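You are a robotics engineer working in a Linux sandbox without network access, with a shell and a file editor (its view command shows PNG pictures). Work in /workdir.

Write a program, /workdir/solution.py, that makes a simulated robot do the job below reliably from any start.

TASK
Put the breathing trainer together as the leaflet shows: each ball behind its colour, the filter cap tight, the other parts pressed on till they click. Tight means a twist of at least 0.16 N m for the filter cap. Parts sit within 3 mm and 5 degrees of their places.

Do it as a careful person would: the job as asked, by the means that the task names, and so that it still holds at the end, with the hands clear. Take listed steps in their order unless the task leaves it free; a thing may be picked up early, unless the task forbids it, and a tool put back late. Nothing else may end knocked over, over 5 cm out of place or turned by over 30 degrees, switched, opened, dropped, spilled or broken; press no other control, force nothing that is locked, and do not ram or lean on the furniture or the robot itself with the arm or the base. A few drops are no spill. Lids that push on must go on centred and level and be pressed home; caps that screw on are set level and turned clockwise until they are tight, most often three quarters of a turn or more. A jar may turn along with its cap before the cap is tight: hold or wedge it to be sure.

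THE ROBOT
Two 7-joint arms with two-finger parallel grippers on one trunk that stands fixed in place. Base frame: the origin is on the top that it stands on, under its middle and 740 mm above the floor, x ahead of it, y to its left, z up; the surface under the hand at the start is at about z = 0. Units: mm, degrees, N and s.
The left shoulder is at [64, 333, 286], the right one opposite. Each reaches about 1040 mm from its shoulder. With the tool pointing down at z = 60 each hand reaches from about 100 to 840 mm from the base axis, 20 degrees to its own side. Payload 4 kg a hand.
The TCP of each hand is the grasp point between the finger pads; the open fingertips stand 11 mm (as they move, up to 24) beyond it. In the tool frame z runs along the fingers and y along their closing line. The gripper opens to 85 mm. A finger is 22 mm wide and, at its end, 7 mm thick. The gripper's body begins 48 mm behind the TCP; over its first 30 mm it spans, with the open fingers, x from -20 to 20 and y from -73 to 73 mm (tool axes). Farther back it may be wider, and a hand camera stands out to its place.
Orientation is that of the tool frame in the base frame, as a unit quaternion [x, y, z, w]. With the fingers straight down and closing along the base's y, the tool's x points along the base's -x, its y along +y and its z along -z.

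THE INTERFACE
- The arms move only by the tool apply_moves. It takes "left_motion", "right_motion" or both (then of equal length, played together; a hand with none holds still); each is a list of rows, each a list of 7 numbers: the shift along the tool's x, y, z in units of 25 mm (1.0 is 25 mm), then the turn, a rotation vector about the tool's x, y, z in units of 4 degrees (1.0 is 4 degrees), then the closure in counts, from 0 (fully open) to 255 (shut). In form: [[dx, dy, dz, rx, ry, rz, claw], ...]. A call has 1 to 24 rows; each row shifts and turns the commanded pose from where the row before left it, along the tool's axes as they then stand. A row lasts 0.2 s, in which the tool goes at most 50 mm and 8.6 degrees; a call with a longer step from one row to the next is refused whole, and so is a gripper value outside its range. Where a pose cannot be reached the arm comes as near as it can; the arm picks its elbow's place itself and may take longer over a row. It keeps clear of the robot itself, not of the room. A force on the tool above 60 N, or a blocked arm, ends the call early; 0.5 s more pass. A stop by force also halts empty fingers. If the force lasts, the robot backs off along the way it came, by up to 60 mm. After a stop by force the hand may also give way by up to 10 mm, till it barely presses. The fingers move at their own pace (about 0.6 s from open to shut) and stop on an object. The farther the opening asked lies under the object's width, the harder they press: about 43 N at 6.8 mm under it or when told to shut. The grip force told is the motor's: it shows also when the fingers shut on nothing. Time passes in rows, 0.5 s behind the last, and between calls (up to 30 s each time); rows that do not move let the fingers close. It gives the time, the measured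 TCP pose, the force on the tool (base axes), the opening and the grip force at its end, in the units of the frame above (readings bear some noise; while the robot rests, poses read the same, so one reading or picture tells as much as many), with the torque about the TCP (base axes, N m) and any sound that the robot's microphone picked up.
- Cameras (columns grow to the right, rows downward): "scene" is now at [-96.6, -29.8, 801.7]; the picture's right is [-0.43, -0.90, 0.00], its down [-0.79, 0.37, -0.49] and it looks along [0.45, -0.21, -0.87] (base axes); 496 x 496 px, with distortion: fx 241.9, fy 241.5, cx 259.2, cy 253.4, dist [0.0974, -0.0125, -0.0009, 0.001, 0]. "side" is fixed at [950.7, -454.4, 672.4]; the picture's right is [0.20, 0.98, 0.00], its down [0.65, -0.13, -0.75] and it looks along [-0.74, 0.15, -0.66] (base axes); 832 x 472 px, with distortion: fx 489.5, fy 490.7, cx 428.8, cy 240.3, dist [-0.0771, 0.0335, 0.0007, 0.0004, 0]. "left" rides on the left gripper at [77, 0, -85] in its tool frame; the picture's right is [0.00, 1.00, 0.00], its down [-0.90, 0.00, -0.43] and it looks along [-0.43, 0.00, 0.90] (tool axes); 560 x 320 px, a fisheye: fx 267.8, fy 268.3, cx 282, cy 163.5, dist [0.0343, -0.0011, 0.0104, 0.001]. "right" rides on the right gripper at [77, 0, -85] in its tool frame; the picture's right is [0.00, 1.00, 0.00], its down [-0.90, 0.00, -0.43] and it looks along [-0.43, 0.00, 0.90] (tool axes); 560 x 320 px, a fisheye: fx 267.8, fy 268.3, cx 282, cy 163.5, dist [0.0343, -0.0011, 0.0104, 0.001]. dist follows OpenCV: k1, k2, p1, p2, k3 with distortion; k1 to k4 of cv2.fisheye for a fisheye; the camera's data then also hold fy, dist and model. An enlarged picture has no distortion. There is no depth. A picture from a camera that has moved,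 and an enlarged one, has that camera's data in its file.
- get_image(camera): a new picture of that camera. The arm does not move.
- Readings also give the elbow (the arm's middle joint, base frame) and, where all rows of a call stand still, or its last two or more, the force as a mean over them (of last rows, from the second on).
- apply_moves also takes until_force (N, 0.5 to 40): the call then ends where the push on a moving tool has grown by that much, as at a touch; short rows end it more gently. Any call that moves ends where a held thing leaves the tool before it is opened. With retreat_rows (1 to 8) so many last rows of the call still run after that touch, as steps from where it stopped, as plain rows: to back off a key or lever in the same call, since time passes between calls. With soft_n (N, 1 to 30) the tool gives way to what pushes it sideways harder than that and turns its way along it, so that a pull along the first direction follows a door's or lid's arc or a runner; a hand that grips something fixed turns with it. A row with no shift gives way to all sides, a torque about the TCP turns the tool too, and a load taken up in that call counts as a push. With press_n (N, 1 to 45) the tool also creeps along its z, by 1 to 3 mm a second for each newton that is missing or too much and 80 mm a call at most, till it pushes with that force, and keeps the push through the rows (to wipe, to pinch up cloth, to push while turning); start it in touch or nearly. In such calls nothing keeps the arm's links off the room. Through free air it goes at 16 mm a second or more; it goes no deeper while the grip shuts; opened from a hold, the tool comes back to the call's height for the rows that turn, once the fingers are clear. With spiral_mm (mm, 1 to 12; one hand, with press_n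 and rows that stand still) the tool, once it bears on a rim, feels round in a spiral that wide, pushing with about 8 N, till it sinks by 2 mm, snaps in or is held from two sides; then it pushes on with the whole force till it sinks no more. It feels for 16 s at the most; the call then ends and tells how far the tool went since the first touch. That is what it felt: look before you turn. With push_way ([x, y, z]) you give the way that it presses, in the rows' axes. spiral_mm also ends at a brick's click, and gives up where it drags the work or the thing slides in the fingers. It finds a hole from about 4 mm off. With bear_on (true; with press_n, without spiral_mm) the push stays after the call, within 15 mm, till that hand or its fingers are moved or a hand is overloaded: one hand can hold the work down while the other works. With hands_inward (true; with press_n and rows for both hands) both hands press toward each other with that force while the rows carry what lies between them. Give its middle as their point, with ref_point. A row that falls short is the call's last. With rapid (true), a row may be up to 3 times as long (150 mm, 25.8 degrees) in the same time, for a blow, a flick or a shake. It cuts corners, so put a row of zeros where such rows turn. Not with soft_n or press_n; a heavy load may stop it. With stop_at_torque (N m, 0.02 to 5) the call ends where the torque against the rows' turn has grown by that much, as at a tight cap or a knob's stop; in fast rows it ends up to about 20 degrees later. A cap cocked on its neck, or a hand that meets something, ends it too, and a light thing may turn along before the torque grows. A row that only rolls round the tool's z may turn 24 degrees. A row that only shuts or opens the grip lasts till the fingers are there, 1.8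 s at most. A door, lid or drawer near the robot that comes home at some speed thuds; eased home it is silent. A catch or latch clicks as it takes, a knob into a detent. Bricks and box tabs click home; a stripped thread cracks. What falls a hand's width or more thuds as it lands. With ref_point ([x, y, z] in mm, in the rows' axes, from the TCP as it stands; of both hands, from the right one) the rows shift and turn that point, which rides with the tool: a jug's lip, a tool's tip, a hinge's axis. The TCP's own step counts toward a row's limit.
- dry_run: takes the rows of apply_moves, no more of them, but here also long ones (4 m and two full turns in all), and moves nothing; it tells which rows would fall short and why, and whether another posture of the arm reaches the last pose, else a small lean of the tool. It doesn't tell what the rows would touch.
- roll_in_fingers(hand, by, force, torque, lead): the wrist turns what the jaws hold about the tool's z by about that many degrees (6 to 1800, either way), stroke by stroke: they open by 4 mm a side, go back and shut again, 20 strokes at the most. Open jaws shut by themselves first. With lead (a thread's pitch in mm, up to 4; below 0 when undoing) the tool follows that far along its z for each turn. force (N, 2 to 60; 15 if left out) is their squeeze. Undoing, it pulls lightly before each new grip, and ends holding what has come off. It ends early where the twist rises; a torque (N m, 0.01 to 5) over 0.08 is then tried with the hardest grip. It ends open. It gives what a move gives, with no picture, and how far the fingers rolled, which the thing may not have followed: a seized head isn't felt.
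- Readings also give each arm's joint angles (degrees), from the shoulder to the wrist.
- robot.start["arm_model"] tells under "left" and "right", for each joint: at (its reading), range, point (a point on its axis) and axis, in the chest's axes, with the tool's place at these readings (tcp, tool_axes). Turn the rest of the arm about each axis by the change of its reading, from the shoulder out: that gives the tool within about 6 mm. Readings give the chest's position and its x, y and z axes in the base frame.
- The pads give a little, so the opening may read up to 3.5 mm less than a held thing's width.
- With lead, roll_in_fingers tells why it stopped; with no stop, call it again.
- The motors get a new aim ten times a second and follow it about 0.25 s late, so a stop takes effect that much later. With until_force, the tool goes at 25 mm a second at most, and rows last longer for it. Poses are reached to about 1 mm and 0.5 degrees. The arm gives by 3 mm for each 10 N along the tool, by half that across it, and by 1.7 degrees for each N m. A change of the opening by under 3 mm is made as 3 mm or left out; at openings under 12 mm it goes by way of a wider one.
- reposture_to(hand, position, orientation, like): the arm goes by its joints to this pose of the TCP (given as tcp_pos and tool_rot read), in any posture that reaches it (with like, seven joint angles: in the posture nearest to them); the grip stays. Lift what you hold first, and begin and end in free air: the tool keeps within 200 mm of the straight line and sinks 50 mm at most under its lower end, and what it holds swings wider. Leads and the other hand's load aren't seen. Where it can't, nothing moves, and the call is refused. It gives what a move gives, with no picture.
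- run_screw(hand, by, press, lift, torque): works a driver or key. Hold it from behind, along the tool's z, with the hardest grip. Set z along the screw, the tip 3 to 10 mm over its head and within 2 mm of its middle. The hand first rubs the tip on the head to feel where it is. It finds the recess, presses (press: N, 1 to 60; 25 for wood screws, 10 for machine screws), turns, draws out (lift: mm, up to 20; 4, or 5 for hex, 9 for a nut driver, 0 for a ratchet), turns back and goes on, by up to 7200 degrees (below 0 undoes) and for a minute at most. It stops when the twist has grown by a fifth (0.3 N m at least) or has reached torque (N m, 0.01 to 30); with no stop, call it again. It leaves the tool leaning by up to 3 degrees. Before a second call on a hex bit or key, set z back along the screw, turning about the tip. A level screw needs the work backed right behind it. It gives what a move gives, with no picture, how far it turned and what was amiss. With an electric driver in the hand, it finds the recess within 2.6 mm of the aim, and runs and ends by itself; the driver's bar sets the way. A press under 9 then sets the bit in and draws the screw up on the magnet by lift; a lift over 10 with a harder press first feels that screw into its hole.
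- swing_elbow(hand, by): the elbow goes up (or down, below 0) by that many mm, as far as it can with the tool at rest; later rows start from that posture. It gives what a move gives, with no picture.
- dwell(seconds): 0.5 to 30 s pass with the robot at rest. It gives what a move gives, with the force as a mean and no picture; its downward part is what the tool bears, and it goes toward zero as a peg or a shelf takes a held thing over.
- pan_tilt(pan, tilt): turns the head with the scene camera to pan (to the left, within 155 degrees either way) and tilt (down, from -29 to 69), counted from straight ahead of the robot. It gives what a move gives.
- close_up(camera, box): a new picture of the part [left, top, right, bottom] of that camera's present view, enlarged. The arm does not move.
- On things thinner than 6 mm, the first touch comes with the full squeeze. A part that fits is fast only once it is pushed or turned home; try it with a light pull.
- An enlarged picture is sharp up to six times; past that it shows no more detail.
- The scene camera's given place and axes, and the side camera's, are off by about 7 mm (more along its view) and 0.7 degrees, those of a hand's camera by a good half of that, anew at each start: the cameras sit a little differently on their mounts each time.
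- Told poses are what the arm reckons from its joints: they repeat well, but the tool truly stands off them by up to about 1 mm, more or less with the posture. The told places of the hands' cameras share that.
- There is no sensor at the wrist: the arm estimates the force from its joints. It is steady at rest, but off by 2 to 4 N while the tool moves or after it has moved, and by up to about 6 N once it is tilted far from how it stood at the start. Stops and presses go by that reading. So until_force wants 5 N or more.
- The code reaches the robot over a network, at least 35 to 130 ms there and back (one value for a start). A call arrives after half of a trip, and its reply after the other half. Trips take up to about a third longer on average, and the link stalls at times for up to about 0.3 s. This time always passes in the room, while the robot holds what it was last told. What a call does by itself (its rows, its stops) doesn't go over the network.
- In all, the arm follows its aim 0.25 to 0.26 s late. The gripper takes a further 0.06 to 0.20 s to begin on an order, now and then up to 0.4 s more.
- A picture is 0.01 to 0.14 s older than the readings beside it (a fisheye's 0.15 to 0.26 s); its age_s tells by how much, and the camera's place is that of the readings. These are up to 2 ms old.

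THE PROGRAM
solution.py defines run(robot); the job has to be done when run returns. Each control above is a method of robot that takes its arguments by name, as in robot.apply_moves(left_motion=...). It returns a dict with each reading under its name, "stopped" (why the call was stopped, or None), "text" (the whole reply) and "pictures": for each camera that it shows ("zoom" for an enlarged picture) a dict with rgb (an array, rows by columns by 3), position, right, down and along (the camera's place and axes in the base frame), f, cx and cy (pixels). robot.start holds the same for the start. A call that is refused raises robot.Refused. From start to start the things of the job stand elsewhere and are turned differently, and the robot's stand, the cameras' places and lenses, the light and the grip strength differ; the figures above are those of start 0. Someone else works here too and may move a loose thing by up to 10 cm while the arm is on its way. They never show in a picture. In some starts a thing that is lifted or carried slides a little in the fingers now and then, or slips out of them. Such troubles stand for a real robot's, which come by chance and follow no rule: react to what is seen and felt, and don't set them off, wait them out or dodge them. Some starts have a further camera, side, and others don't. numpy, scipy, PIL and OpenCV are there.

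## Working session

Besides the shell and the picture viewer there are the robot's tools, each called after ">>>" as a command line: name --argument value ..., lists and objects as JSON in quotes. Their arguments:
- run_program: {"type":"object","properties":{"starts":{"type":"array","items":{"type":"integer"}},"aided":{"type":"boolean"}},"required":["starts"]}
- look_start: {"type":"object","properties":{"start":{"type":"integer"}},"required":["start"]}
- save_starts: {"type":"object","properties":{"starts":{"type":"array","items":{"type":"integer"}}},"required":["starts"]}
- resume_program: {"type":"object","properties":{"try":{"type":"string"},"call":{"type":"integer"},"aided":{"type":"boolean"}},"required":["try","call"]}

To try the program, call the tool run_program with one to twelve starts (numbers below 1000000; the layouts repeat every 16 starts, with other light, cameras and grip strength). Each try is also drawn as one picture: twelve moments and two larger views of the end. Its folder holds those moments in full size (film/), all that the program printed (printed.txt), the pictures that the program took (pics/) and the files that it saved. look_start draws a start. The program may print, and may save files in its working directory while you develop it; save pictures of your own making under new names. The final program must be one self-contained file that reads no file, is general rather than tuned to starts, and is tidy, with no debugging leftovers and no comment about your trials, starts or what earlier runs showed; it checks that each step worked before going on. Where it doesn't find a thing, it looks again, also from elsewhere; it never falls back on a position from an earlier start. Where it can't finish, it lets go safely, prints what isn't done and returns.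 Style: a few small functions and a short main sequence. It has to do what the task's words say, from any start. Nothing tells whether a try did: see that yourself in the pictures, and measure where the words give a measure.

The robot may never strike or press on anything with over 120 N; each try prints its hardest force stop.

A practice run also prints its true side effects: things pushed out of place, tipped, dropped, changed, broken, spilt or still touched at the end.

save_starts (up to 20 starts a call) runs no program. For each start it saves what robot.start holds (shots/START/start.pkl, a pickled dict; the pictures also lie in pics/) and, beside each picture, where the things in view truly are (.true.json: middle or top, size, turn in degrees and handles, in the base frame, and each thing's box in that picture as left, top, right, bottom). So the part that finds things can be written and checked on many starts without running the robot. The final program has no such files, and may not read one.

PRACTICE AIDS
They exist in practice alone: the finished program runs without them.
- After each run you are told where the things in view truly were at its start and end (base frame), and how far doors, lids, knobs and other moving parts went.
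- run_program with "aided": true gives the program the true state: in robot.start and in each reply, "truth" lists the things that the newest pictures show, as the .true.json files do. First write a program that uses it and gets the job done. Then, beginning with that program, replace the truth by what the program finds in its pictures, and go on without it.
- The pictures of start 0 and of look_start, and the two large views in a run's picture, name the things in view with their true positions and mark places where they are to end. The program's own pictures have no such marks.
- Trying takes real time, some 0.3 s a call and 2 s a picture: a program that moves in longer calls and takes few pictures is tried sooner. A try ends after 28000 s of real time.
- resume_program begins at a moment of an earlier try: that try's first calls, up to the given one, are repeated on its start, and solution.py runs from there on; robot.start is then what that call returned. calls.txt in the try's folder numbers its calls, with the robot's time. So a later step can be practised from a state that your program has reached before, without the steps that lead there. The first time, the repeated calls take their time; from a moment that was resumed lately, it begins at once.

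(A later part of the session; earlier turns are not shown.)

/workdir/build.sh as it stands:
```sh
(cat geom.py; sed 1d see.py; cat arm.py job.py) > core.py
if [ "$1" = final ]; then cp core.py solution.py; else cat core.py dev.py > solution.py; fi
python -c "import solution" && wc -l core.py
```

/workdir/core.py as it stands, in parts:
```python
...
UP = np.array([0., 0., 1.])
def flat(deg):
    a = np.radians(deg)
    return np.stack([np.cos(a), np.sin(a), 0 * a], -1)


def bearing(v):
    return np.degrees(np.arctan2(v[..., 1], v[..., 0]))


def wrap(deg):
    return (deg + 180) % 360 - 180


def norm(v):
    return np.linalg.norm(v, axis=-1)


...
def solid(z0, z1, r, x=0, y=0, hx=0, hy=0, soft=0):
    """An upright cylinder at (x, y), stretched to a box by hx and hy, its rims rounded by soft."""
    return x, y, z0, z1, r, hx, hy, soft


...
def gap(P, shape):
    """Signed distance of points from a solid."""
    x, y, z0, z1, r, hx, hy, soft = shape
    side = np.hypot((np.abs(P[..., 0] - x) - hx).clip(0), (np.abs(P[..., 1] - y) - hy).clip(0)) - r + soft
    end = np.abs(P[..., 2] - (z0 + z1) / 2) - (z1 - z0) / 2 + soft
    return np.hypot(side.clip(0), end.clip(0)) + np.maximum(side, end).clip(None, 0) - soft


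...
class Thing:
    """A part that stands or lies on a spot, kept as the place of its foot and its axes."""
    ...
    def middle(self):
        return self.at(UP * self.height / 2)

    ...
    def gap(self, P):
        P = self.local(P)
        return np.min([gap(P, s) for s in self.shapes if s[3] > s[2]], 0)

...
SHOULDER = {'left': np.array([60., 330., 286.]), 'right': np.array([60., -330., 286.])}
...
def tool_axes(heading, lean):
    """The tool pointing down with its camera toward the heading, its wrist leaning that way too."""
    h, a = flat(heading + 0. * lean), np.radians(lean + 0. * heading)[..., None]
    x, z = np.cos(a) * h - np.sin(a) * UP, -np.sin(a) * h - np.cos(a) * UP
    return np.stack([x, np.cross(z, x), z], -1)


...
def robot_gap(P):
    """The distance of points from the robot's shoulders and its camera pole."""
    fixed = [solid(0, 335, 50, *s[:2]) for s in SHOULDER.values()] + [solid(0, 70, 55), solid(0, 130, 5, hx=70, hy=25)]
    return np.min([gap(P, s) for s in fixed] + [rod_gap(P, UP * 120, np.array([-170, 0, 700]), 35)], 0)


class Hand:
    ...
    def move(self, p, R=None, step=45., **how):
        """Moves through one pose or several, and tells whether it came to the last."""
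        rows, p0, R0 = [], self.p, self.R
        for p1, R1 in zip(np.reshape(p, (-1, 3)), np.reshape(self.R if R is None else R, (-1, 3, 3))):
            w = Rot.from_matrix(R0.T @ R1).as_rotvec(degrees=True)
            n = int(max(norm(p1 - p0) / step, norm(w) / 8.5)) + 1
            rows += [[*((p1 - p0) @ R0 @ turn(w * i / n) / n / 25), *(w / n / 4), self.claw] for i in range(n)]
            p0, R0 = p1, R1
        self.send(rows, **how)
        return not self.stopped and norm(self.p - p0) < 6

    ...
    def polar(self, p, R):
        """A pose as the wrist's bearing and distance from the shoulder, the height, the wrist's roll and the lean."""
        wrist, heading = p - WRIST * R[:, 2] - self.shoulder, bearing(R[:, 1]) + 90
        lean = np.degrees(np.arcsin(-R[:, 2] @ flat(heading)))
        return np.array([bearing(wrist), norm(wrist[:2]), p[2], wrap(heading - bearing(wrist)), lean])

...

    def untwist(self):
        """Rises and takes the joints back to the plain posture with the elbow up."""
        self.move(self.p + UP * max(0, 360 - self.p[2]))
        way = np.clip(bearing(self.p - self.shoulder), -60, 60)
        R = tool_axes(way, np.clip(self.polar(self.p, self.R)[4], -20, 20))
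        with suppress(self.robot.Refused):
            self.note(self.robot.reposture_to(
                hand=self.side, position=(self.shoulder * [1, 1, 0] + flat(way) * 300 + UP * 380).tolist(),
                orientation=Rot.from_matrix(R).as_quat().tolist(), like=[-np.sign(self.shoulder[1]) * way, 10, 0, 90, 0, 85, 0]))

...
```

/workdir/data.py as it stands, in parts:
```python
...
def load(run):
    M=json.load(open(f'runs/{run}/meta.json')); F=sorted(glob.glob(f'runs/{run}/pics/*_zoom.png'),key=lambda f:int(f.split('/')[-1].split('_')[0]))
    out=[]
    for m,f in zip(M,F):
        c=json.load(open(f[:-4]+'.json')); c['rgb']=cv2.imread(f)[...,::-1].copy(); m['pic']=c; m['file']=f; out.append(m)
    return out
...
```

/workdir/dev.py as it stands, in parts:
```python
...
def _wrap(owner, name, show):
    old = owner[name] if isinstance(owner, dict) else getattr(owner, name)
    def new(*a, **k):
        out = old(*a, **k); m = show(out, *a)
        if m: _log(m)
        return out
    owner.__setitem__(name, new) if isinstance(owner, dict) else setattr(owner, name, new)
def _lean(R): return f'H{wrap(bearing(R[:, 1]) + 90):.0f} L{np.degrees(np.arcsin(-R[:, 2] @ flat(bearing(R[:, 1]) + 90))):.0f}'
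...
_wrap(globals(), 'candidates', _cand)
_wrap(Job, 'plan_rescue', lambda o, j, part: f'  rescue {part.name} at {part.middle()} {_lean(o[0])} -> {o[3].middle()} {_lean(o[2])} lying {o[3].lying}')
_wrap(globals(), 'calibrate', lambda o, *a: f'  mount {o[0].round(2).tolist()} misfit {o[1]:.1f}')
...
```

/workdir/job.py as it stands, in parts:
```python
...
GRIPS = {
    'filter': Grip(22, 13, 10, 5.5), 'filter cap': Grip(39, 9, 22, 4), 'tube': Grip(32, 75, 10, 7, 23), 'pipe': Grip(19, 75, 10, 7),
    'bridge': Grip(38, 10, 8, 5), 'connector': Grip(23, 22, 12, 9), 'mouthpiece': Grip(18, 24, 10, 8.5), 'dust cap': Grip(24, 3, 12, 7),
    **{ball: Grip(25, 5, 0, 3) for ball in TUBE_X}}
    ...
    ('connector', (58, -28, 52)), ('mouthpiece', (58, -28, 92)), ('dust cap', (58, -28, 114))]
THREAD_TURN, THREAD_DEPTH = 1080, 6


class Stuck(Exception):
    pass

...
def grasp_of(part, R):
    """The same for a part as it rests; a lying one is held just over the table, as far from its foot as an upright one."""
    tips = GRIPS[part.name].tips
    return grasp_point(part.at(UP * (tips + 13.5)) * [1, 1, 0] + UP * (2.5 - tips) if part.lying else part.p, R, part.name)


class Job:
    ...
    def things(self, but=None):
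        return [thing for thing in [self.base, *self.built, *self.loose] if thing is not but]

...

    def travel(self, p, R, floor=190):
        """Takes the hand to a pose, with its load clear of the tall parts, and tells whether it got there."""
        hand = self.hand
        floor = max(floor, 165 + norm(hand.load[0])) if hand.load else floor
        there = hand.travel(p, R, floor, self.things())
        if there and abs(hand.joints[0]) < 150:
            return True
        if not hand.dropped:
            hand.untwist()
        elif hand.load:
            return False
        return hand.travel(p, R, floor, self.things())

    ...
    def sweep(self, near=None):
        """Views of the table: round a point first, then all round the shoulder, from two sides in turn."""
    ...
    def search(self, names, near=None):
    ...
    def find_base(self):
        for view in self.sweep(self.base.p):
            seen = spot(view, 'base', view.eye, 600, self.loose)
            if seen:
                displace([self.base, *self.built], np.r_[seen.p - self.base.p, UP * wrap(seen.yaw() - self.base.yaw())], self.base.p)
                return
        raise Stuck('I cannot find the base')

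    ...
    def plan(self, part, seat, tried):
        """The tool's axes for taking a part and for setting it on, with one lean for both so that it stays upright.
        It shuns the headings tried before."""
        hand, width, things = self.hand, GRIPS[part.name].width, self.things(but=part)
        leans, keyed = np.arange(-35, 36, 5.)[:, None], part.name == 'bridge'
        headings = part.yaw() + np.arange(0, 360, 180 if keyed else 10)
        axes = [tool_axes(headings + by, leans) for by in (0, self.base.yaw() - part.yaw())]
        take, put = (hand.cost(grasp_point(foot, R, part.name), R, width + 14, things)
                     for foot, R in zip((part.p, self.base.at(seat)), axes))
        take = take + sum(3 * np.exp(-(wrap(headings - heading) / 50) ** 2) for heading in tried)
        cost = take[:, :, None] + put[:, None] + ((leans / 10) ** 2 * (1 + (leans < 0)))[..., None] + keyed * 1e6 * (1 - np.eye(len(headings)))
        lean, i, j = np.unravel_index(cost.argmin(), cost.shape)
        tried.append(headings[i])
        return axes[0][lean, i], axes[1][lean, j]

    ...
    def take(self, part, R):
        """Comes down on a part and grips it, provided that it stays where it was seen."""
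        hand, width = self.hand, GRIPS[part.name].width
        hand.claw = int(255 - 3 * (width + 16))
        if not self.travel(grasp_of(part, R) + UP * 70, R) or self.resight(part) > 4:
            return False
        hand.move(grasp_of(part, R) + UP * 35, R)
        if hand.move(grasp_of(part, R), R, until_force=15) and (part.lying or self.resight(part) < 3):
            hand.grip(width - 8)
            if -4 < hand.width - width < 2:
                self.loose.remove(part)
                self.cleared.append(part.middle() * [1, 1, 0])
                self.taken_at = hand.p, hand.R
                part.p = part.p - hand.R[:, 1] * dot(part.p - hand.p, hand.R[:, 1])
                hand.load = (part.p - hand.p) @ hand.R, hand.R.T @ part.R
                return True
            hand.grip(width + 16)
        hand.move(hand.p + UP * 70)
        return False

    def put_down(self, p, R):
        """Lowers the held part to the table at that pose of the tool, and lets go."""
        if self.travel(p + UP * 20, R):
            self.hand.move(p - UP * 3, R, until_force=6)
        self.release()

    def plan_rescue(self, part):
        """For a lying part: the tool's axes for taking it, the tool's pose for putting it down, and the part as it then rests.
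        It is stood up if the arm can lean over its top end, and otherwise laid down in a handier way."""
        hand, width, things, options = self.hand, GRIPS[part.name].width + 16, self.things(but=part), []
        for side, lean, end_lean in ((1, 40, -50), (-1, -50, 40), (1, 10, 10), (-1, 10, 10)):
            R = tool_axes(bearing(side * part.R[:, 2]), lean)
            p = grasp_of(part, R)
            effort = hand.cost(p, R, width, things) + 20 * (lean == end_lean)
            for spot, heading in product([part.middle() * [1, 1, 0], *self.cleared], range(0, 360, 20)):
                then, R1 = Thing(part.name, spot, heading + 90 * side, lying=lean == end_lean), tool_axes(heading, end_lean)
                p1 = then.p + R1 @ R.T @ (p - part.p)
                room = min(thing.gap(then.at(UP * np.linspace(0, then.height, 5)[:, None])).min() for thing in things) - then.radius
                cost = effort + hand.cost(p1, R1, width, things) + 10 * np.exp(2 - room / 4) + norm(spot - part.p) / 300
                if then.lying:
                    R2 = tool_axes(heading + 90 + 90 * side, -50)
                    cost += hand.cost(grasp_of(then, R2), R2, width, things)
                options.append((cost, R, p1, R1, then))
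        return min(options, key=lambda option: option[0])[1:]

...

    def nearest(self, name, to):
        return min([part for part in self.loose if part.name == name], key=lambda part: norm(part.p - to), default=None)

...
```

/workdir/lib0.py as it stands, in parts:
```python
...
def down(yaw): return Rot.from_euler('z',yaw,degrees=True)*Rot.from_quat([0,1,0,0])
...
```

View /workdir/runs/019_start36/film.png

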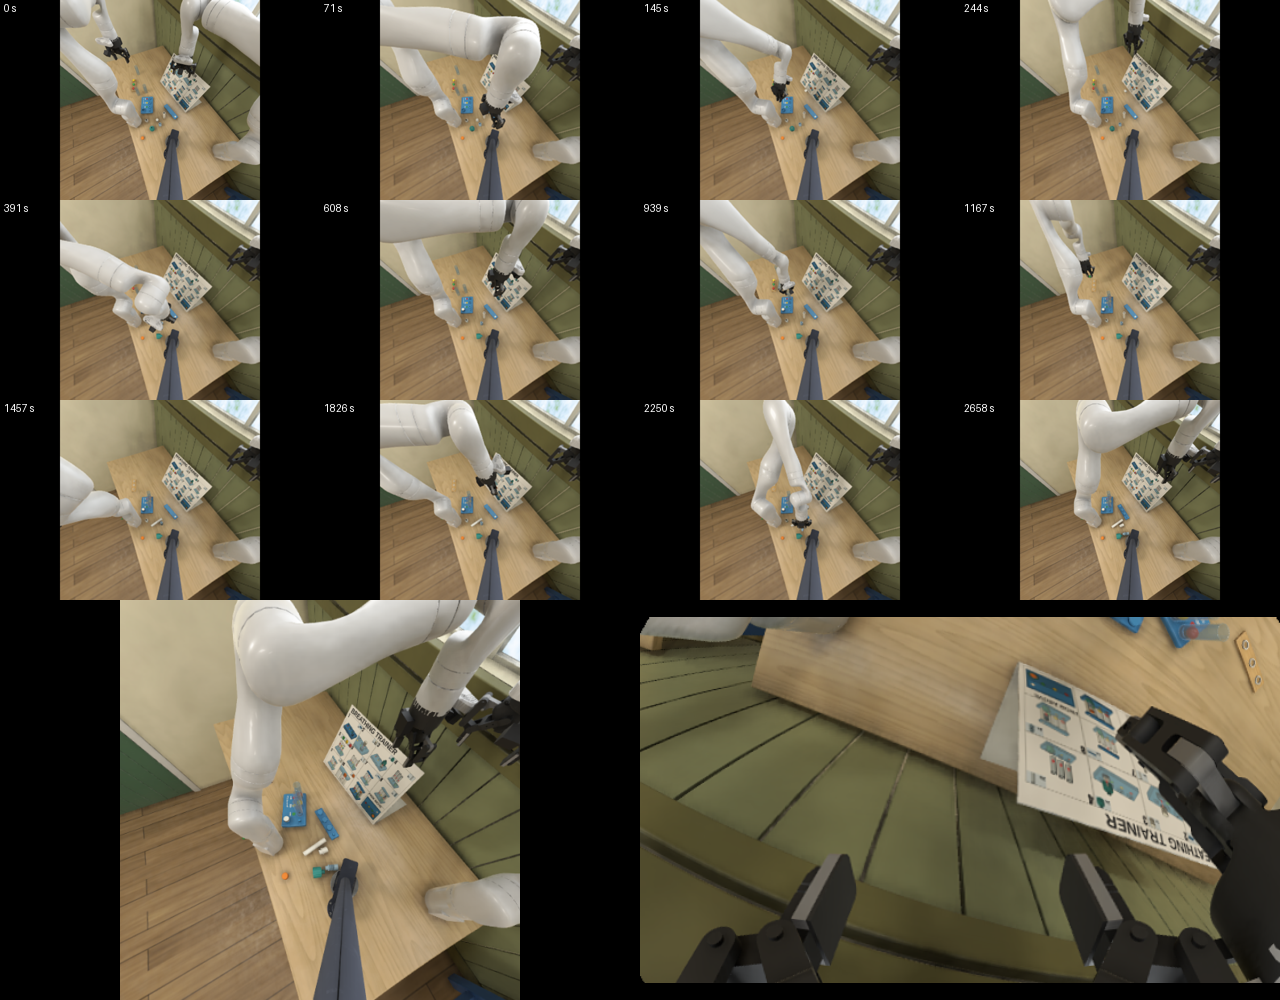

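```bash
cd /workdir && grep -h "reach\|passed" runs/019_start36/log.txt | sed 's/.*\(row [0-9]*: \)//; s/;.*//; s/.*stopped in row [0-9]*//' | cut -c1-70 | sort | uniq -c | sort -rn | head; python - <<'E'
import pickle,glob,json,numpy as np
for i in range(16):
    f=f'shots/{i}/start.pkl'
    try: s=pickle.load(open(f,'rb'))
    except Exception as e: print(i,'-'); continue
    T={t['name']:t for g in glob.glob(f'shots/{i}/pics/*.true.json') for t in (lambda d: d if isinstance(d,list) else d['things'])(json.load(open(g)))}
    L=T.get('leaflet'); b=T['trainer base']
    print(i,'L',np.round(s['left_tcp_pos']),'R',np.round(s['right_tcp_pos']),'base',b['centre'][:2],'leaf',L and (L['centre'][:2],L['yaw']))
E
```

```text
     39 the arm would meet the other arm
     28 the arm would meet the robot's body
     28 joint 4 at its end (1 is at the shoulder)
      9 joint 4, 7 at its end (1 is at the shoulder)
      6 joint 6 at its end (1 is at the shoulder)
0 L [375. -26. 272.] R [ 407. -456.  306.] base [254.0, -342.0] leaf ([561.0, -161.0], -47.0)
1 L [544.  -5. 300.] R [ 436. -461.  315.] base [285.0, -311.0] leaf ([550.0, -197.0], -40.0)
2 L [457. -46. 249.] R [ 475. -583.  253.] base [306.0, -320.0] leaf ([518.0, -114.0], -31.0)
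3 L [373. -51. 244.] R [ 164. -654.  331.] base [325.0, -299.0] leaf ([523.0, -168.0], -49.0)
4 L [428. 457. 279.] R [372.  63. 309.] base [230.0, 303.0] leaf ([472.0, 63.0], -128.0)
5 L [543. -27. 316.] R [ 433. -455.  322.] base [268.0, -362.0] leaf ([441.0, -68.0], -35.0)
6 L [543. -21. 304.] R [ 430. -595.  292.] base [260.0, -265.0] leaf ([505.0, -148.0], -48.0)
7 L [542. -21. 283.] R [ 427. -558.  315.] base [252.0, -298.0] leaf ([432.0, -123.0], -45.0)
8 L [374. -49. 278.] R [ 469. -553.  339.] base [287.0, -320.0] leaf ([539.0, -158.0], -53.0)
9 L [452. -84. 299.] R [ 422. -623.  304.] base [286.0, -295.0] leaf ([369.0, -46.0], -37.0)
10 L [375. -33. 349.] R [ 410. -474.  279.] base [250.0, -280.0] leaf ([393.0, -83.0], -44.0)
11 L [376.  -6. 264.] R [ 431. -617.  242.] base [334.0, -359.0] leaf ([535.0, -121.0], -36.0)
12 L [452. -85. 244.] R [ 457. -505.  242.] base [270.0, -310.0] leaf ([524.0, -199.0], -40.0)
13 L [541. -60. 320.] R [ 479. -580.  264.] base [230.0, -288.0] leaf ([499.0, -153.0], -51.0)
14 L [453. -78. 350.] R [ 429. -457.  253.] base [299.0, -309.0] leaf ([495.0, -148.0], -44.0)
15 L [375. -30. 262.] R [ 386. -483.  305.] base [309.0, -293.0] leaf ([533.0, -167.0], -58.0)
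```

```bash
cd /workdir && grep -A9 "rescue mouthpiece" runs/019_start31/log.txt | grep -v "^      @" | sed 's/stops so far[^N]*N//' | cut -c1-200 | sed -n '1,12p;40,75p'; echo; grep -A6 "rescue connector" runs/019_start36/log.txt | cut -c1-220 | head -14;  echo; grep -A12 "rescue connector at . 379" runs/019_start31/log.txt | sed 's/stops so far[^N]*N//'| cut -c1-220; grep -h " plan " runs/017*/log.txt | awk '{print $NF}' | sort -n | tail -8 | tr '\n' ' '
```

```text
  rescue mouthpiece at [ 316.3 -527.4   14.1] H25 L40 -> [ 531.7 -459.2   17.3] H80 L-50 lying False
      #1075 t1921.9 [ 343.7 -514.3  189.7] w 34.4 0.1 F [-0.4 -1.2 -2.2] Tz -0.21 
      #1076 t1923.1 [ 343.9 -514.6   97.7] w 34.4 0.0 F [-1.1 -0.6 -2. ] Tz -0.06 
      #1077 t1923.9 [ 343.9 -514.8   98.3] w 34.4 0.1 F [-0.9 -0.5 -1.7] Tz -0.02 
    #1078 conf mouthpiece 0.57 q0.49 [ 300.  -533.1   14.1] 112.5 err[-0.  -0.5  0.1] tilt83
      #1079 t1924.8 [ 344.5 -515.1   62.8] w 34.4 0.0 F [ 0.8 -0.5 -1.7] Tz -0.15 
      #1080 t1926.6 [ 340.8 -514.5   44.7] w 34.4 0.0 F [-0.9 -1.  -1.5] Tz -0.02 until_force=15  stopped in row 1 (right hand): the force on the tool changed by as much as was asked; the commanded po
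      #1081 t1927.7 [ 340.2 -514.4  115.1] w 34.4 0.0 F [ 0.1 -0.3 -3.5] Tz -0.04 
  rescue mouthpiece at [ 316.  -526.5   14.1] H23 L40 -> [ 531.7 -459.2   17.3] H80 L-50 lying False
      #1082 t1932.1 [ 344.5 -514.8  189.7] w 34.4 0.1 F [-2.1 -0.2 -2.1] Tz 0.0 
      #1083 t1933.2 [ 344.4 -515.4   97.4] w 34.4 0.2 F [-0.9 -0.7 -1.5] Tz -0.01 
      #1084 t1934.0 [ 344.2 -515.3   97.9] w 34.4 0.1 F [-0.8 -0.9 -1.6] Tz -0.07 
      #1109 t1982.2 [ 344.8 -514.1   62.3] w 34.4 0.0 F [-1.3 -0.3 -0.9] Tz 0.1 
      #1110 t1984.2 [ 344.6 -514.1   28.8] w 34.4 0.1 F [-2.3 -1.1 -1.3] Tz -0.16 until_force=15 
      #1111 t1986.0 [ 344.9 -514.1   28.7] w 18.1 56.0 F [-1.6 -0.5 -2. ] Tz -0.07 
      #1112 t1991.4 [ 553.9 -482.1  215.2] w 18.1 55.4 F [ 1.6 -1.4 -1.8] Tz -0.03 
--
  rescue mouthpiece at [ 526.8 -448.1   14.1] H-112 L10 -> [ 531.7 -459.2   14.1] H80 L10 lying True
      #1131 t2051.8 [ 533.4 -432.8  190. ] w 34.0 0.1 F [-0.2 -1.1 -0.7] Tz 0.02 
      #1132 t2053.2 [ 534.2 -432.    98.2] w 34.0 0.1 F [ 0.3 -0.2 -2. ] Tz -0.12 
      #1133 t2053.9 [ 534.2 -431.8   98.3] w 34.0 0.1 F [ 0.2 -0.1 -2.1] Tz -0.12 
    #1134 conf mouthpiece 0.79 q0.49 [ 520.  -463.2   14.1] 158.3 err[ 0.4 -1.2  1.1] tilt84
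      #1135 t2054.8 [ 532.4 -431.2   63.2] w 34.0 0.2 F [ 0.   0.9 -1.2] Tz 0.01 
      #1136 t2056.8 [ 532.8 -431.1   28.2] w 34.0 0.1 F [ 1.1  0.  -1.1] Tz -0.09 until_force=15 
      #1137 t2058.6 [ 533.1 -430.9   28.1] w 17.8 55.9 F [ 0.5 -0.5 -0.5] Tz -0.02 
      #1138 t2064.0 [ 482.7 -462.9  202.3] w 17.8 55.8 F [ 0.  -0.3 -2.3] Tz -0.13 

  rescue connector at [ 77.  102.8  11.5] H17 L10 -> [550.1 544.2  11.5] H-80 L10 lying True
      @ [ 70. 100.  98.] H17 L10 J[ 52  16 -26 143  -7  22 -88]
    #864 conf connector 0.93 q0.78 [102.  108.9  11.5] -72.4 
      #866 t2140.2 [70.8 98.6 61.7] w 39.7 0.0 F [-0.7 -0.6 -0.4] Tz -0.02 until_force=15 left hand out of reach, approached as far as the arm can: row 1 (row 1: joint 4 at its end (1 is at the shoulder); short by 33.0 m
  rescue connector at [ 78.2 101.4  11.5] H18 L10 -> [550.1 544.2  11.5] H-80 L10 lying True
      @ [71. 99. 98.] H18 L10 J[  34   22  -49  142   17   23 -114]
    #871 conf connector 0.93 q0.77 [101.9 109.   11.5] -72.4 
      #873 t2150.4 [71.1 99.4 61.8] w 39.7 0.1 F [-1.1 -0.6  0.5] Tz -0.14 until_force=15 left hand out of reach, approached as far as the arm can: row 1 (row 1: joint 4 at its end (1 is at the shoulder); short by 34.0 m
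  rescue connector at [ 78.  101.5  11.5] H18 L10 -> [550.1 544.2  11.5] H-80 L10 lying True
      @ [71. 99. 97.] H18 L10 J[  30   25  -55  142   25   24 -122]
    #878 conf connector 0.93 q0.78 [102.1 109.1  11.5] -72.4 
      #880 t2160.2 [70.9 99.7 61.3] w 39.7 0.1 F [-1.4  0.7  0. ] Tz 0.05 until_force=15 left hand out of reach, approached as far as the arm can: row 1 (row 1: joint 4 at its end (1 is at the shoulder); short by 33.0 mm
  rescue connector at [ 78.2 101.5  11.5] H18 L10 -> [550.1 544.2  11.5] H-80 L10 lying True
      @ [ 71. 100.  98.] H18 L10 J[  28   26  -58  142   28   24 -127]

  rescue connector at [ 379.3 -499.8   11.5] H129 L-50 -> [ 371.4 -439.1   25. ] H20 L40 lying False
      #864 t1389.0 [ 560.6 -504.9  191.1] w 39.6 0.0 F [ 0.8 -1.9 -2.7] Tz -0.06 
      #865 t1391.8 [ 393.5 -517.1  190.9] w 39.6 0.1 F [-0.2  0.7 -3.6] Tz -0.14 
      #866 t1393.0 [ 393.4 -517.9   95.9] w 39.6 0.1 F [-0.7 -0.9 -3.5] Tz -0.23 
      @ [ 393. -518.   96.] H129 L-50 J[-44  62 -13  68  -3  99 162]
      #867 t1393.7 [ 393.4 -517.8   95.8] w 39.6 0.1 F [-0.6 -0.7 -3.6] Tz -0.07 
    #868 conf connector 0.07 q0.18 [ 358.7 -474.    11.5] 34.1 err[-99.2 -69.7  -0.5] tilt90
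      #869 t1396.5 [ 393.5 -517.2  263.1] w 39.6 0.0 F [ 1.  -0.5 -4.3] Tz -0.15 right hand out of reach, approached as far as the arm can: row 5 (row 5: joint 6 at its end (1 is at the shoulder); short by 27.0 mm and 0.
  TRAVEL MISS [ 393.5 -517.2  263.1] [ 452.5 -531.7  376.2] H-30 L9 J[-52  52 -34  61   2 118 148]
      #870 t1397.2 [ 393.7 -517.4  266.3] w 39.6 0.1 F [ 0.3 -1.3 -5.1] Tz -0.24 right hand out of reach, approached as far as the arm can: row 1 (row 1: joint 6 at its end (1 is at the shoulder); short by 29.0 mm and 0.
  UNTWIST
      #872 t1407.7 [ 452.4 -530.7  375.3] w 39.6 0.1 F [-2.3 -1.  -2.8] Tz -0.11 
      #873 t1408.4 [ 452.7 -532.4  376.3] w 39.6 0.1 F [-1.4 -0.2 -3.4] Tz -0.01 
6.5 6.6 7.7 10.0 12.7 13.8 17.5 18.8 
```

```bash
cd /workdir && python - <<'E'
def sub(f,a,b):
    s=open(f).read(); assert s.count(a)==1,(f,a,s.count(a)); open(f,'w').write(s.replace(a,b))
sub('arm.py','''    """The distance of points from the robot's shoulders and its camera pole."""
    fixed = [solid(0, 335, 50, *s[:2]) for s in SHOULDER.values()] + [solid(0, 70, 55), solid(0, 130, 5, hx=70, hy=25)]
''','''    """The distance of points from the robot's shoulders, its head and the pole that bears it."""
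    fixed = [solid(0, 335, 50, *s[:2]) for s in SHOULDER.values()] + [solid(0, 70, 55), solid(0, 130, 5, hx=70, hy=25), solid(700, 870, 85, -135)]
''')
sub('arm.py',"n = int(max(norm(p1 - p0) / step, norm(w) / 8.5)) + 1","n = int(max(norm(p1 - p0) / step, norm(w) / 8.5) + .999)")
s=open('arm.py').read()
a,b=s.index('    def travel(self'),s.index('    def untwist')
s=s[:a]+'''    def route(self, p, R, floor, things):
        """The poses of a safe way round the shoulder to a point over p: at the height floor, or else higher or tucked in."""
        routes = []
        for extra, tucked in product(range(0, 250, 50), (False, True)):
            a, b = (self.polar(q + UP * max(0, floor + extra - q[2]), axes) for q, axes in ((self.p, self.R), (p, R)))
            corners = [a, *[np.r_[c[0], min(c[1], 300), c[2:]] for c in (a, b) if tucked], b]
            way, turns = map(np.concatenate, zip(*map(self.arc, corners, corners[1:])))
            routes.append((self.cost(way, turns, self.width, things).max() + extra / 50 + 4 * tucked, way, turns))
        return min(routes, key=lambda route: route[0])[1:]

    def travel(self, p, R, floor, things):
        """Goes up, over and down to a pose. Where the way is barred it goes back along it."""
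        way, turns = self.route(p, R, floor, things)
        if self.move(way, turns):
            return self.move(p, R, step=30)
        passed = (norm(way - self.p) + 200 * norm(turns - self.R).max(-1)).argmin()
        if not self.dropped:
            self.move(way[:passed][::-1], turns[:passed][::-1])
        return False

'''+s[b:]
open('arm.py','w').write(s)

sub('job.py','''        if not hand.dropped:
            hand.untwist()
        elif hand.load:
            return False
''','''        if hand.stopped and (hand.load or not hand.dropped):
            return False
        if not hand.stopped:
            hand.untwist()
''')
sub('job.py',"UP * wrap(seen.yaw() - self.base.yaw())], self.base.p)","UP * wrap(2 * (seen.yaw() - self.base.yaw())) / 2], self.base.p)")
sub('job.py','''        hand.move(grasp_of(part, R) + UP * 35, R)
''','')
s=open('job.py').read()
a,b=s.index('    def plan_rescue'),s.index('    def nearest(self')
s=s[:a]+'''    def effort(self, p, R, part):
        """The cost of coming straight down to a pose with the fingers open for a part."""
        return self.hand.cost(p + [0 * UP, 200 * UP], R, GRIPS[part.name].width + 16, self.things()).sum()

    def landing(self, part, R, side, lean, upright):
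        """The best cleared spot and heading for putting down a lying part that was taken with axes R: cost, tool's pose, middle."""
        options = []
        for spot, heading in product([part.middle() * [1, 1, 0], *self.cleared], range(0, 360, 20)):
            then, R1 = Thing(part.name, spot, heading + 90 * side, not upright), tool_axes(heading, lean)
            p1, axis = then.p + R1 @ R.T @ (grasp_of(part, R) - part.p), then.at(UP * np.linspace(0, then.height, 5)[:, None])
            room = min(thing.gap(axis).min() for thing in self.things()) - then.radius
            cost = self.effort(p1, R1, part) + 10 * np.exp(2 - room / 4) + norm(spot - part.p) / 300
            if not upright:
                R2 = tool_axes(bearing(then.R[:, 2]), 40)
                cost += 10 + self.effort(grasp_of(then, R2), R2, part)
            options.append((cost, p1, R1, spot))
        return min(options, key=lambda option: option[0])

    def rescue(self, part, tried):
        """Stands a lying part up by leaning over its top end; where there is no room for that, lays it down in a handier way."""
        self.loose.remove(part)
        ends = [Thing(part.name, part.middle() * [1, 1, 0], part.yaw() + flip, True) for flip in (0, 180)[:1 + (part.name in REVERSIBLE)]]
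        options = []
        for (side, lean, end_lean), part in product(RESCUES, ends):
            heading = bearing(side * part.R[:, 2])
            R = tool_axes(heading, lean)
            cost = self.effort(grasp_of(part, R), R, part) + 15 * sum(norm(R - old).max() < .2 for old in tried)
            if cost < 60:
                more, *landing = self.landing(part, R, side, end_lean, lean != end_lean)
                options.append((cost + more, part, R, *landing))
        if not options:
            raise Stuck(f'the {part.name} lies where I cannot take it')
        _, part, R, p1, R1, spot = min(options, key=lambda option: option[0])
        self.loose.append(part)
        tried.append(R)
        if self.take(part, R):
            self.put_down(p1, R1)
            self.search([part.name], spot)

    def pick(self, name, seat):
        """Takes an upright part, and returns it with the tool's axes for setting it on."""
        last, tried = self.base.p, []
        for _ in range(12):
            if not self.nearest(name, last):
                self.search([name], last)
            part = self.nearest(name, last)
            last = part.p
            if part.lying:
                self.rescue(part, tried)
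                continue
            R, R_seat = self.plan(part, seat, tried)
            if self.take(part, R):
                return part, R_seat
            tried.append(R)
        raise Stuck('I cannot get hold of the ' + name)

'''+s[b:]
open('job.py','w').write(s)
sub('job.py',"wrap(headings - heading) / 50) ** 2) for heading in tried)","wrap(headings - bearing(old[:, 0])) / 50) ** 2) for old in tried)")
sub('job.py',"        tried.append(headings[i])\n","")
sub('job.py',"key=lambda part: norm(part.p - to), default=None)","key=lambda part: (part.lying, norm(part.p - to)), default=None)")
sub('job.py',"THREAD_TURN, THREAD_DEPTH = 1080, 6\n","""THREAD_TURN, THREAD_DEPTH = 1080, 6
REVERSIBLE = ('filter', 'tube', 'pipe')
# Ways to handle a lying part: with the camera toward its top (1) or foot (-1), the lean on taking it and on putting it down.
RESCUES = [(1, 40, -50), (-1, -50, 40)] + [(side, lean, lean) for side in (1, -1) for lean in (-20, 0, 15, 30)]
""")
sub('dev.py','''_wrap(Job, 'plan_rescue', lambda o, j, part: f'  rescue {part.name} at {part.middle()} {_lean(o[0])} -> {o[3].middle()} {_lean(o[2])} lying {o[3].lying}')''',
'''_wrap(Job, 'take', lambda o, j, part, R: (part.lying or not o) and f'  take {part.name} lying {part.lying} at {part.middle()} {_lean(R)} {o}')
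_wrap(Job, 'put_down', lambda o, j, p, R: f'  put {p} {_lean(R)}')''')
s=open('dev.py').read()
import re
s=re.sub(r"_DROP = \{.*\}\n","_DROP = {}\n",s); open('dev.py','w').write(s)
E
sh build.sh; cat > /tmp/t14.py <<'E'
import sys,time; sys.path.insert(0,'/workdir')
import data,glob
from core import *
np.set_printoptions(precision=0,suppress=True,linewidth=200)
def lean(R): return f'H{wrap(bearing(R[:, 1]) + 90):.0f} L{np.degrees(np.arcsin(-R[:, 2] @ flat(bearing(R[:, 1]) + 90))):.0f}'
class R0:
    start={'left_tcp_pos':[400,400,300],'left_tool_rot':[0,1,0,0],'left_width':85,'left_joint angles':[0]*7,'stopped':None,'text':''}
D=data.load('019_start36'); j=Job(R0); j.hand=h=Hand(R0,'left'); T=data.things(D[0]['truth'])
j.base=[t for t in T if t.name=='base'][0]; j.loose=[t for t in T if t.name in('leaflet','mouthpiece','dust cap','bridge','rest')]+[Thing('idle hand',np.array([311,-185,470.]))]
j.cleared=[t.p for t in T if t.name in('tube','filter','filter cap','pipe')]
j.take=lambda part,R: print('   take',part.middle(),lean(R),end=' ') or True
j.put_down=lambda p,R: print('put',p,lean(R),end=' ')
j.search=lambda *a:None
for name,at,yaw in (('connector',[78,101],-72),('pipe',[105,164],-126),('filter cap',[10,103],24),('tube',[463,354],81),('tube',[412,462],110)):
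    j.loose.append(Thing(name,np.array([*at,0.]),yaw,True)); t0=time.time(); print(name,end='')
    try: j.rescue(j.loose[-1],[]); j.loose.pop()
    except Stuck as e: print(e,end='')
    print(round(time.time()-t0,1))
# the whole sweep: cost of each route
def trav(p,R,floor=190):
    way,turns=h.route(p,R,floor,j.things()); c=h.cost(way,turns,85,j.things())
    print(p,lean(R),'rows',len(way),'z',way[:,2].max().round(),'cost',c.max().round(1),c[-1].round(1)); h.p,h.R=p,R
j.travel=trav; j.look=lambda *a:None
for v in j.sweep(np.array([390,500,0.])): pass
E
python /tmp/t14.py
```

```text
997 core.py
connector   take [ 78. 101.  12.] H18 L30 put [362. 374.  29.] H-80 L30 0.6
pipe   take [105. 164.  10.] H-36 L30 put [ 87. 163.  29.] H-20 L30 1.4
filter cap   take [ 10. 103.  19.] H114 L0 put [550. 545.  25.] H-60 L0 0.2
tube   take [463. 354.  16.] H-9 L15 put [470. 393.  28.] H80 L15 2.5
tube   take [412. 462.  16.] H20 L40 put [544. 555.  98.] H-60 L-50 1.4
[452. 536. 384.] H30 L4 rows 24 z 384.0 cost 10.5 0.1
[339. 589. 376.] H120 L9 rows 18 z 384.0 cost 0.1 0.0
[442. 500. 376.] H-60 L9 rows 31 z 376.0 cost 0.1 0.0
[494. 614. 384.] H0 L4 rows 13 z 384.0 cost 0.6 0.6
[546. 332. 376.] H-60 L9 rows 18 z 384.0 cost 0.6 0.3
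[499. 495. 376.] H105 L9 rows 30 z 376.0 cost 0.5 0.1
[161. 573. 376.] H120 L9 rows 12 z 376.0 cost 0.1 0.0
[403. 330. 376.] H0 L9 rows 29 z 376.0 cost 0.1 0.1
[243. 607. 376.] H60 L9 rows 19 z 376.0 cost 0.1 0.1
[314. 405. 376.] H60 L9 rows 7 z 376.0 cost 0.1 0.0
[450. 219. 376.] H75 L9 rows 9 z 376.0 cost 0.0 0.0
[480.  37. 384.] H-75 L4 rows 27 z 384.0 cost 0.5 0.5
[277. 126. 376.] H-15 L9 rows 14 z 384.0 cost 0.5 0.1
[185.  11. 376.] H-90 L9 rows 17 z 376.0 cost 0.1 0.1
[-48. 196. 376.] H135 L9 rows 33 z 376.0 cost 0.4 0.0
[ 57.  51. 376.] H-45 L9 rows 36 z 376.0 cost 2.1 0.1
[ 69. -88. 376.] H-150 L9 rows 19 z 376.0 cost 0.1 0.1
[ 120. -141.  384.] H-105 L4 rows 10 z 384.0 cost 0.2 0.2
```

```bash
cd /workdir && ls && wc -l geom.py see.py arm.py job.py dev.py core.py solution.py && cat build.sh && cat dev.py
```

```text
arm.py
bak17
build.sh
core.py
data.py
dev.py
exp1.py
exp2.py
exp3.py
geom.py
job.py
kin.py
lg.sh
lib0.py
mont.py
motion.py
ov.py
pics
pk.py
runs
see.py
shots
solution.py
st.py
start0
   147 geom.py
   204 see.py
   162 arm.py
   485 job.py
    90 dev.py
   997 core.py
  1087 solution.py
  3172 total
(cat geom.py; sed 1d see.py; cat arm.py job.py) > core.py
if [ "$1" = final ]; then cp core.py solution.py; else cat core.py dev.py > solution.py; fi
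python -c "import solution" && wc -l core.py


# ---- development logging
import re as _re, time as _time, json as _json, traceback as _tb, pickle as _pk
np.set_printoptions(precision=1, suppress=True, linewidth=200)
_L = {}
def _log(*a):
    print(*a, file=_L['f'], flush=True)
_NAME = {'trainer base': 'base', 'top bridge': 'bridge', 'air filter': 'filter', 'clear tube': 'tube', 'air pipe': 'pipe', 'ribbed connector': 'connector'}
def _err(t):
    T = [u for u in _L.get('truth') or [] if _NAME.get(u['name'], u['name']) == t.name]
    if not T: return ''
    c = t.middle(); u = min(T, key=lambda u: norm(c - u['centre']))
    return f"err{c - u['centre']} tilt{u['tilt']}"
class _Robot:
    def __init__(s, r): s.r, s.start, s.Refused, s.n = r, r.start, r.Refused, 0
    def __getattr__(s, k):
        def call(**a):
            r = getattr(s.r, k)(**a); s.n += 1
            if k == 'close_up':
                _L['truth'] = r.get('truth'); j = _L['job']; h = j.hand
                _L['meta'].append(dict(tag=_L.get('tag'), truth=r.get('truth'), p=h and h.p.tolist(), R=h and h.R.tolist(), w=h and h.width, mount=j.mount.tolist(), n=s.n))
                _json.dump(_L['meta'], open('meta.json', 'w'))
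            if k == 'apply_moves':
                side = 'left' if 'left_motion' in a else 'right'
                extra = [l[:150] for l in r['text'].split('\n') if l and not _re.match(r'(t:|left_|right_|chest|head|(left|right) joints allow)', l)]
                how = {k: v for k, v in a.items() if k not in (side + '_motion', 'push_way')}
                if how or extra:
                    _log(f"      #{s.n} t{r['t']}", np.array(r[side + '_tcp_pos']), 'w', r[side + '_width'], r[side + '_grasp_force'], 'F', np.array(r[side + '_ft_force']), 'Tz', r[side + '_ft_torque'][2], *[f'{k}={v}' for k, v in how.items()], *extra)
            return r
        return call
def _wrap(owner, name, show):
    old = owner[name] if isinstance(owner, dict) else getattr(owner, name)
    def new(*a, **k):
        out = old(*a, **k); m = show(out, *a)
        if m: _log(m)
        return out
    owner.__setitem__(name, new) if isinstance(owner, dict) else setattr(owner, name, new)
def _lean(R): return f'H{wrap(bearing(R[:, 1]) + 90):.0f} L{np.degrees(np.arcsin(-R[:, 2] @ flat(bearing(R[:, 1]) + 90))):.0f}'
def _cand(o, v, n, *a):
    s, t = max(o + [(0, None)], key=lambda f: f[0])
    return s > .3 and f"    #{_L['r'].n} cand {n}{' LYING' * t.lying} {s:.2f} {t.p} {t.yaw():.0f} {_err(t)}"
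_wrap(globals(), 'candidates', _cand)
_wrap(Job, 'take', lambda o, j, part, R: (part.lying or not o) and f'  take {part.name} lying {part.lying} at {part.middle()} {_lean(R)} {o}')
_wrap(Job, 'put_down', lambda o, j, p, R: f'  put {p} {_lean(R)}')
_wrap(globals(), 'calibrate', lambda o, *a: f'  mount {o[0].round(2).tolist()} misfit {o[1]:.1f}')
_wrap(globals(), 'showing', lambda o, v, t, *a: f"    #{_L['r'].n} conf {t.name} {o:.2f} q{_L['q']:.2f} {t.p} {t.yaw():.1f} {_err(t)}")
_align = align
def align(view, things, *a):
    t = things[0]; p = t.p; q = _align(view, things, *a); h = _L['job'].hand; _L['q'] = q
    if h and h.load and t.name != 'base' and len(a[1]) == 4:
        fw = np.cross(h.R[:, 1], UP); d = t.p - p
        _log(f'    inhand{a[2]} {t.name} q{q:.2f} fwd {d @ fw:.1f} side {d @ h.R[:, 1]:.1f} z {d[2]:.1f} pitch {np.degrees(t.R[:, 2] @ fw):.1f} {_err(t)}')
    return q
_wrap(Job, 'plan', lambda o, j, part, seat, k: f'  plan {part.name} {_lean(o[0])} -> {_lean(o[1])} cost {j.hand.cost(grasp_point(part.p, o[0], part.name), o[0], GRIPS[part.name].width + 14, j.things(but=part)):.1f}')
_wrap(Job, 'stroke', lambda o, *a: f'  stroke {_lean(o[0])} span {8 * len(o) - 8}')
_wrap(Job, 'aim', lambda o, *a: f'  aim {o and o[0]}')
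_wrap(Job, 'ball_inside', lambda o, *a: f'  ball inside {o}')
_wrap(Hand, 'untwist', lambda o, *a: '  UNTWIST')
_wrap(Job, 'find_base', lambda o, *a: '  FIND_BASE')
_wrap(Job, 'search', lambda o, j, n, *a: f'  SEARCH {n if len(n) < 3 else 13}')
_wrap(Job, 'press_top', lambda o, *a: '  PRESS_TOP')
_wrap(Hand, 'travel', lambda o, h, p, R, *a: f'  TRAVEL MISS {h.p} {p} {_lean(R)} J{np.round(h.joints).astype(int)}' if norm(h.p - p) > 5 else f'      @ {h.p.round()} {_lean(R)} J{np.round(h.joints).astype(int)}')
_fit = Job.fit
def _f(j, name, seat):
    _L['tag'] = name; _log(f"== {name} #{_L['r'].n} cpu {_time.process_time():.0f}"); _fit(j, name, seat)
Job.fit = _f
_DROP = {}
_pick = Job.pick
def _p(j, name, seat):
    out = _pick(j, name, seat); h = j.hand
    if _DROP.get(name):
        _DROP[name] -= 1; w = GRIPS[name].width
        h.move(h.p + UP * 110); h.move(h.p, h.R @ turn([0, 25, 0])); h.grip(w + 20); h.grip(w - 8); h.move(h.p + UP * 60); _log('  DEV DROP')
    return out
Job.pick = _p
if _DROP:
    def _f2(j, name, seat):
        try: _f(j, name, seat)
        except Stuck as e: _log('  STUCK', e); j.finish()
    Job.fit = _f2
_init = Job.__init__
def _i(j, r): _init(j, r); _L['job'] = j
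Job.__init__ = _i
_run = run
def run(robot):
    _L.update(f=open('log.txt', 'w'), meta=[], r=_Robot(robot), tag='start')
    try: _run(_L['r'])
    except Exception: _log(_tb.format_exc()); print(_tb.format_exc()[-600:])
    _log('END clicks', _L['job'].hand.clicks, 'cpu', _time.process_time()); print('clicks', _L['job'].hand.clicks)
```

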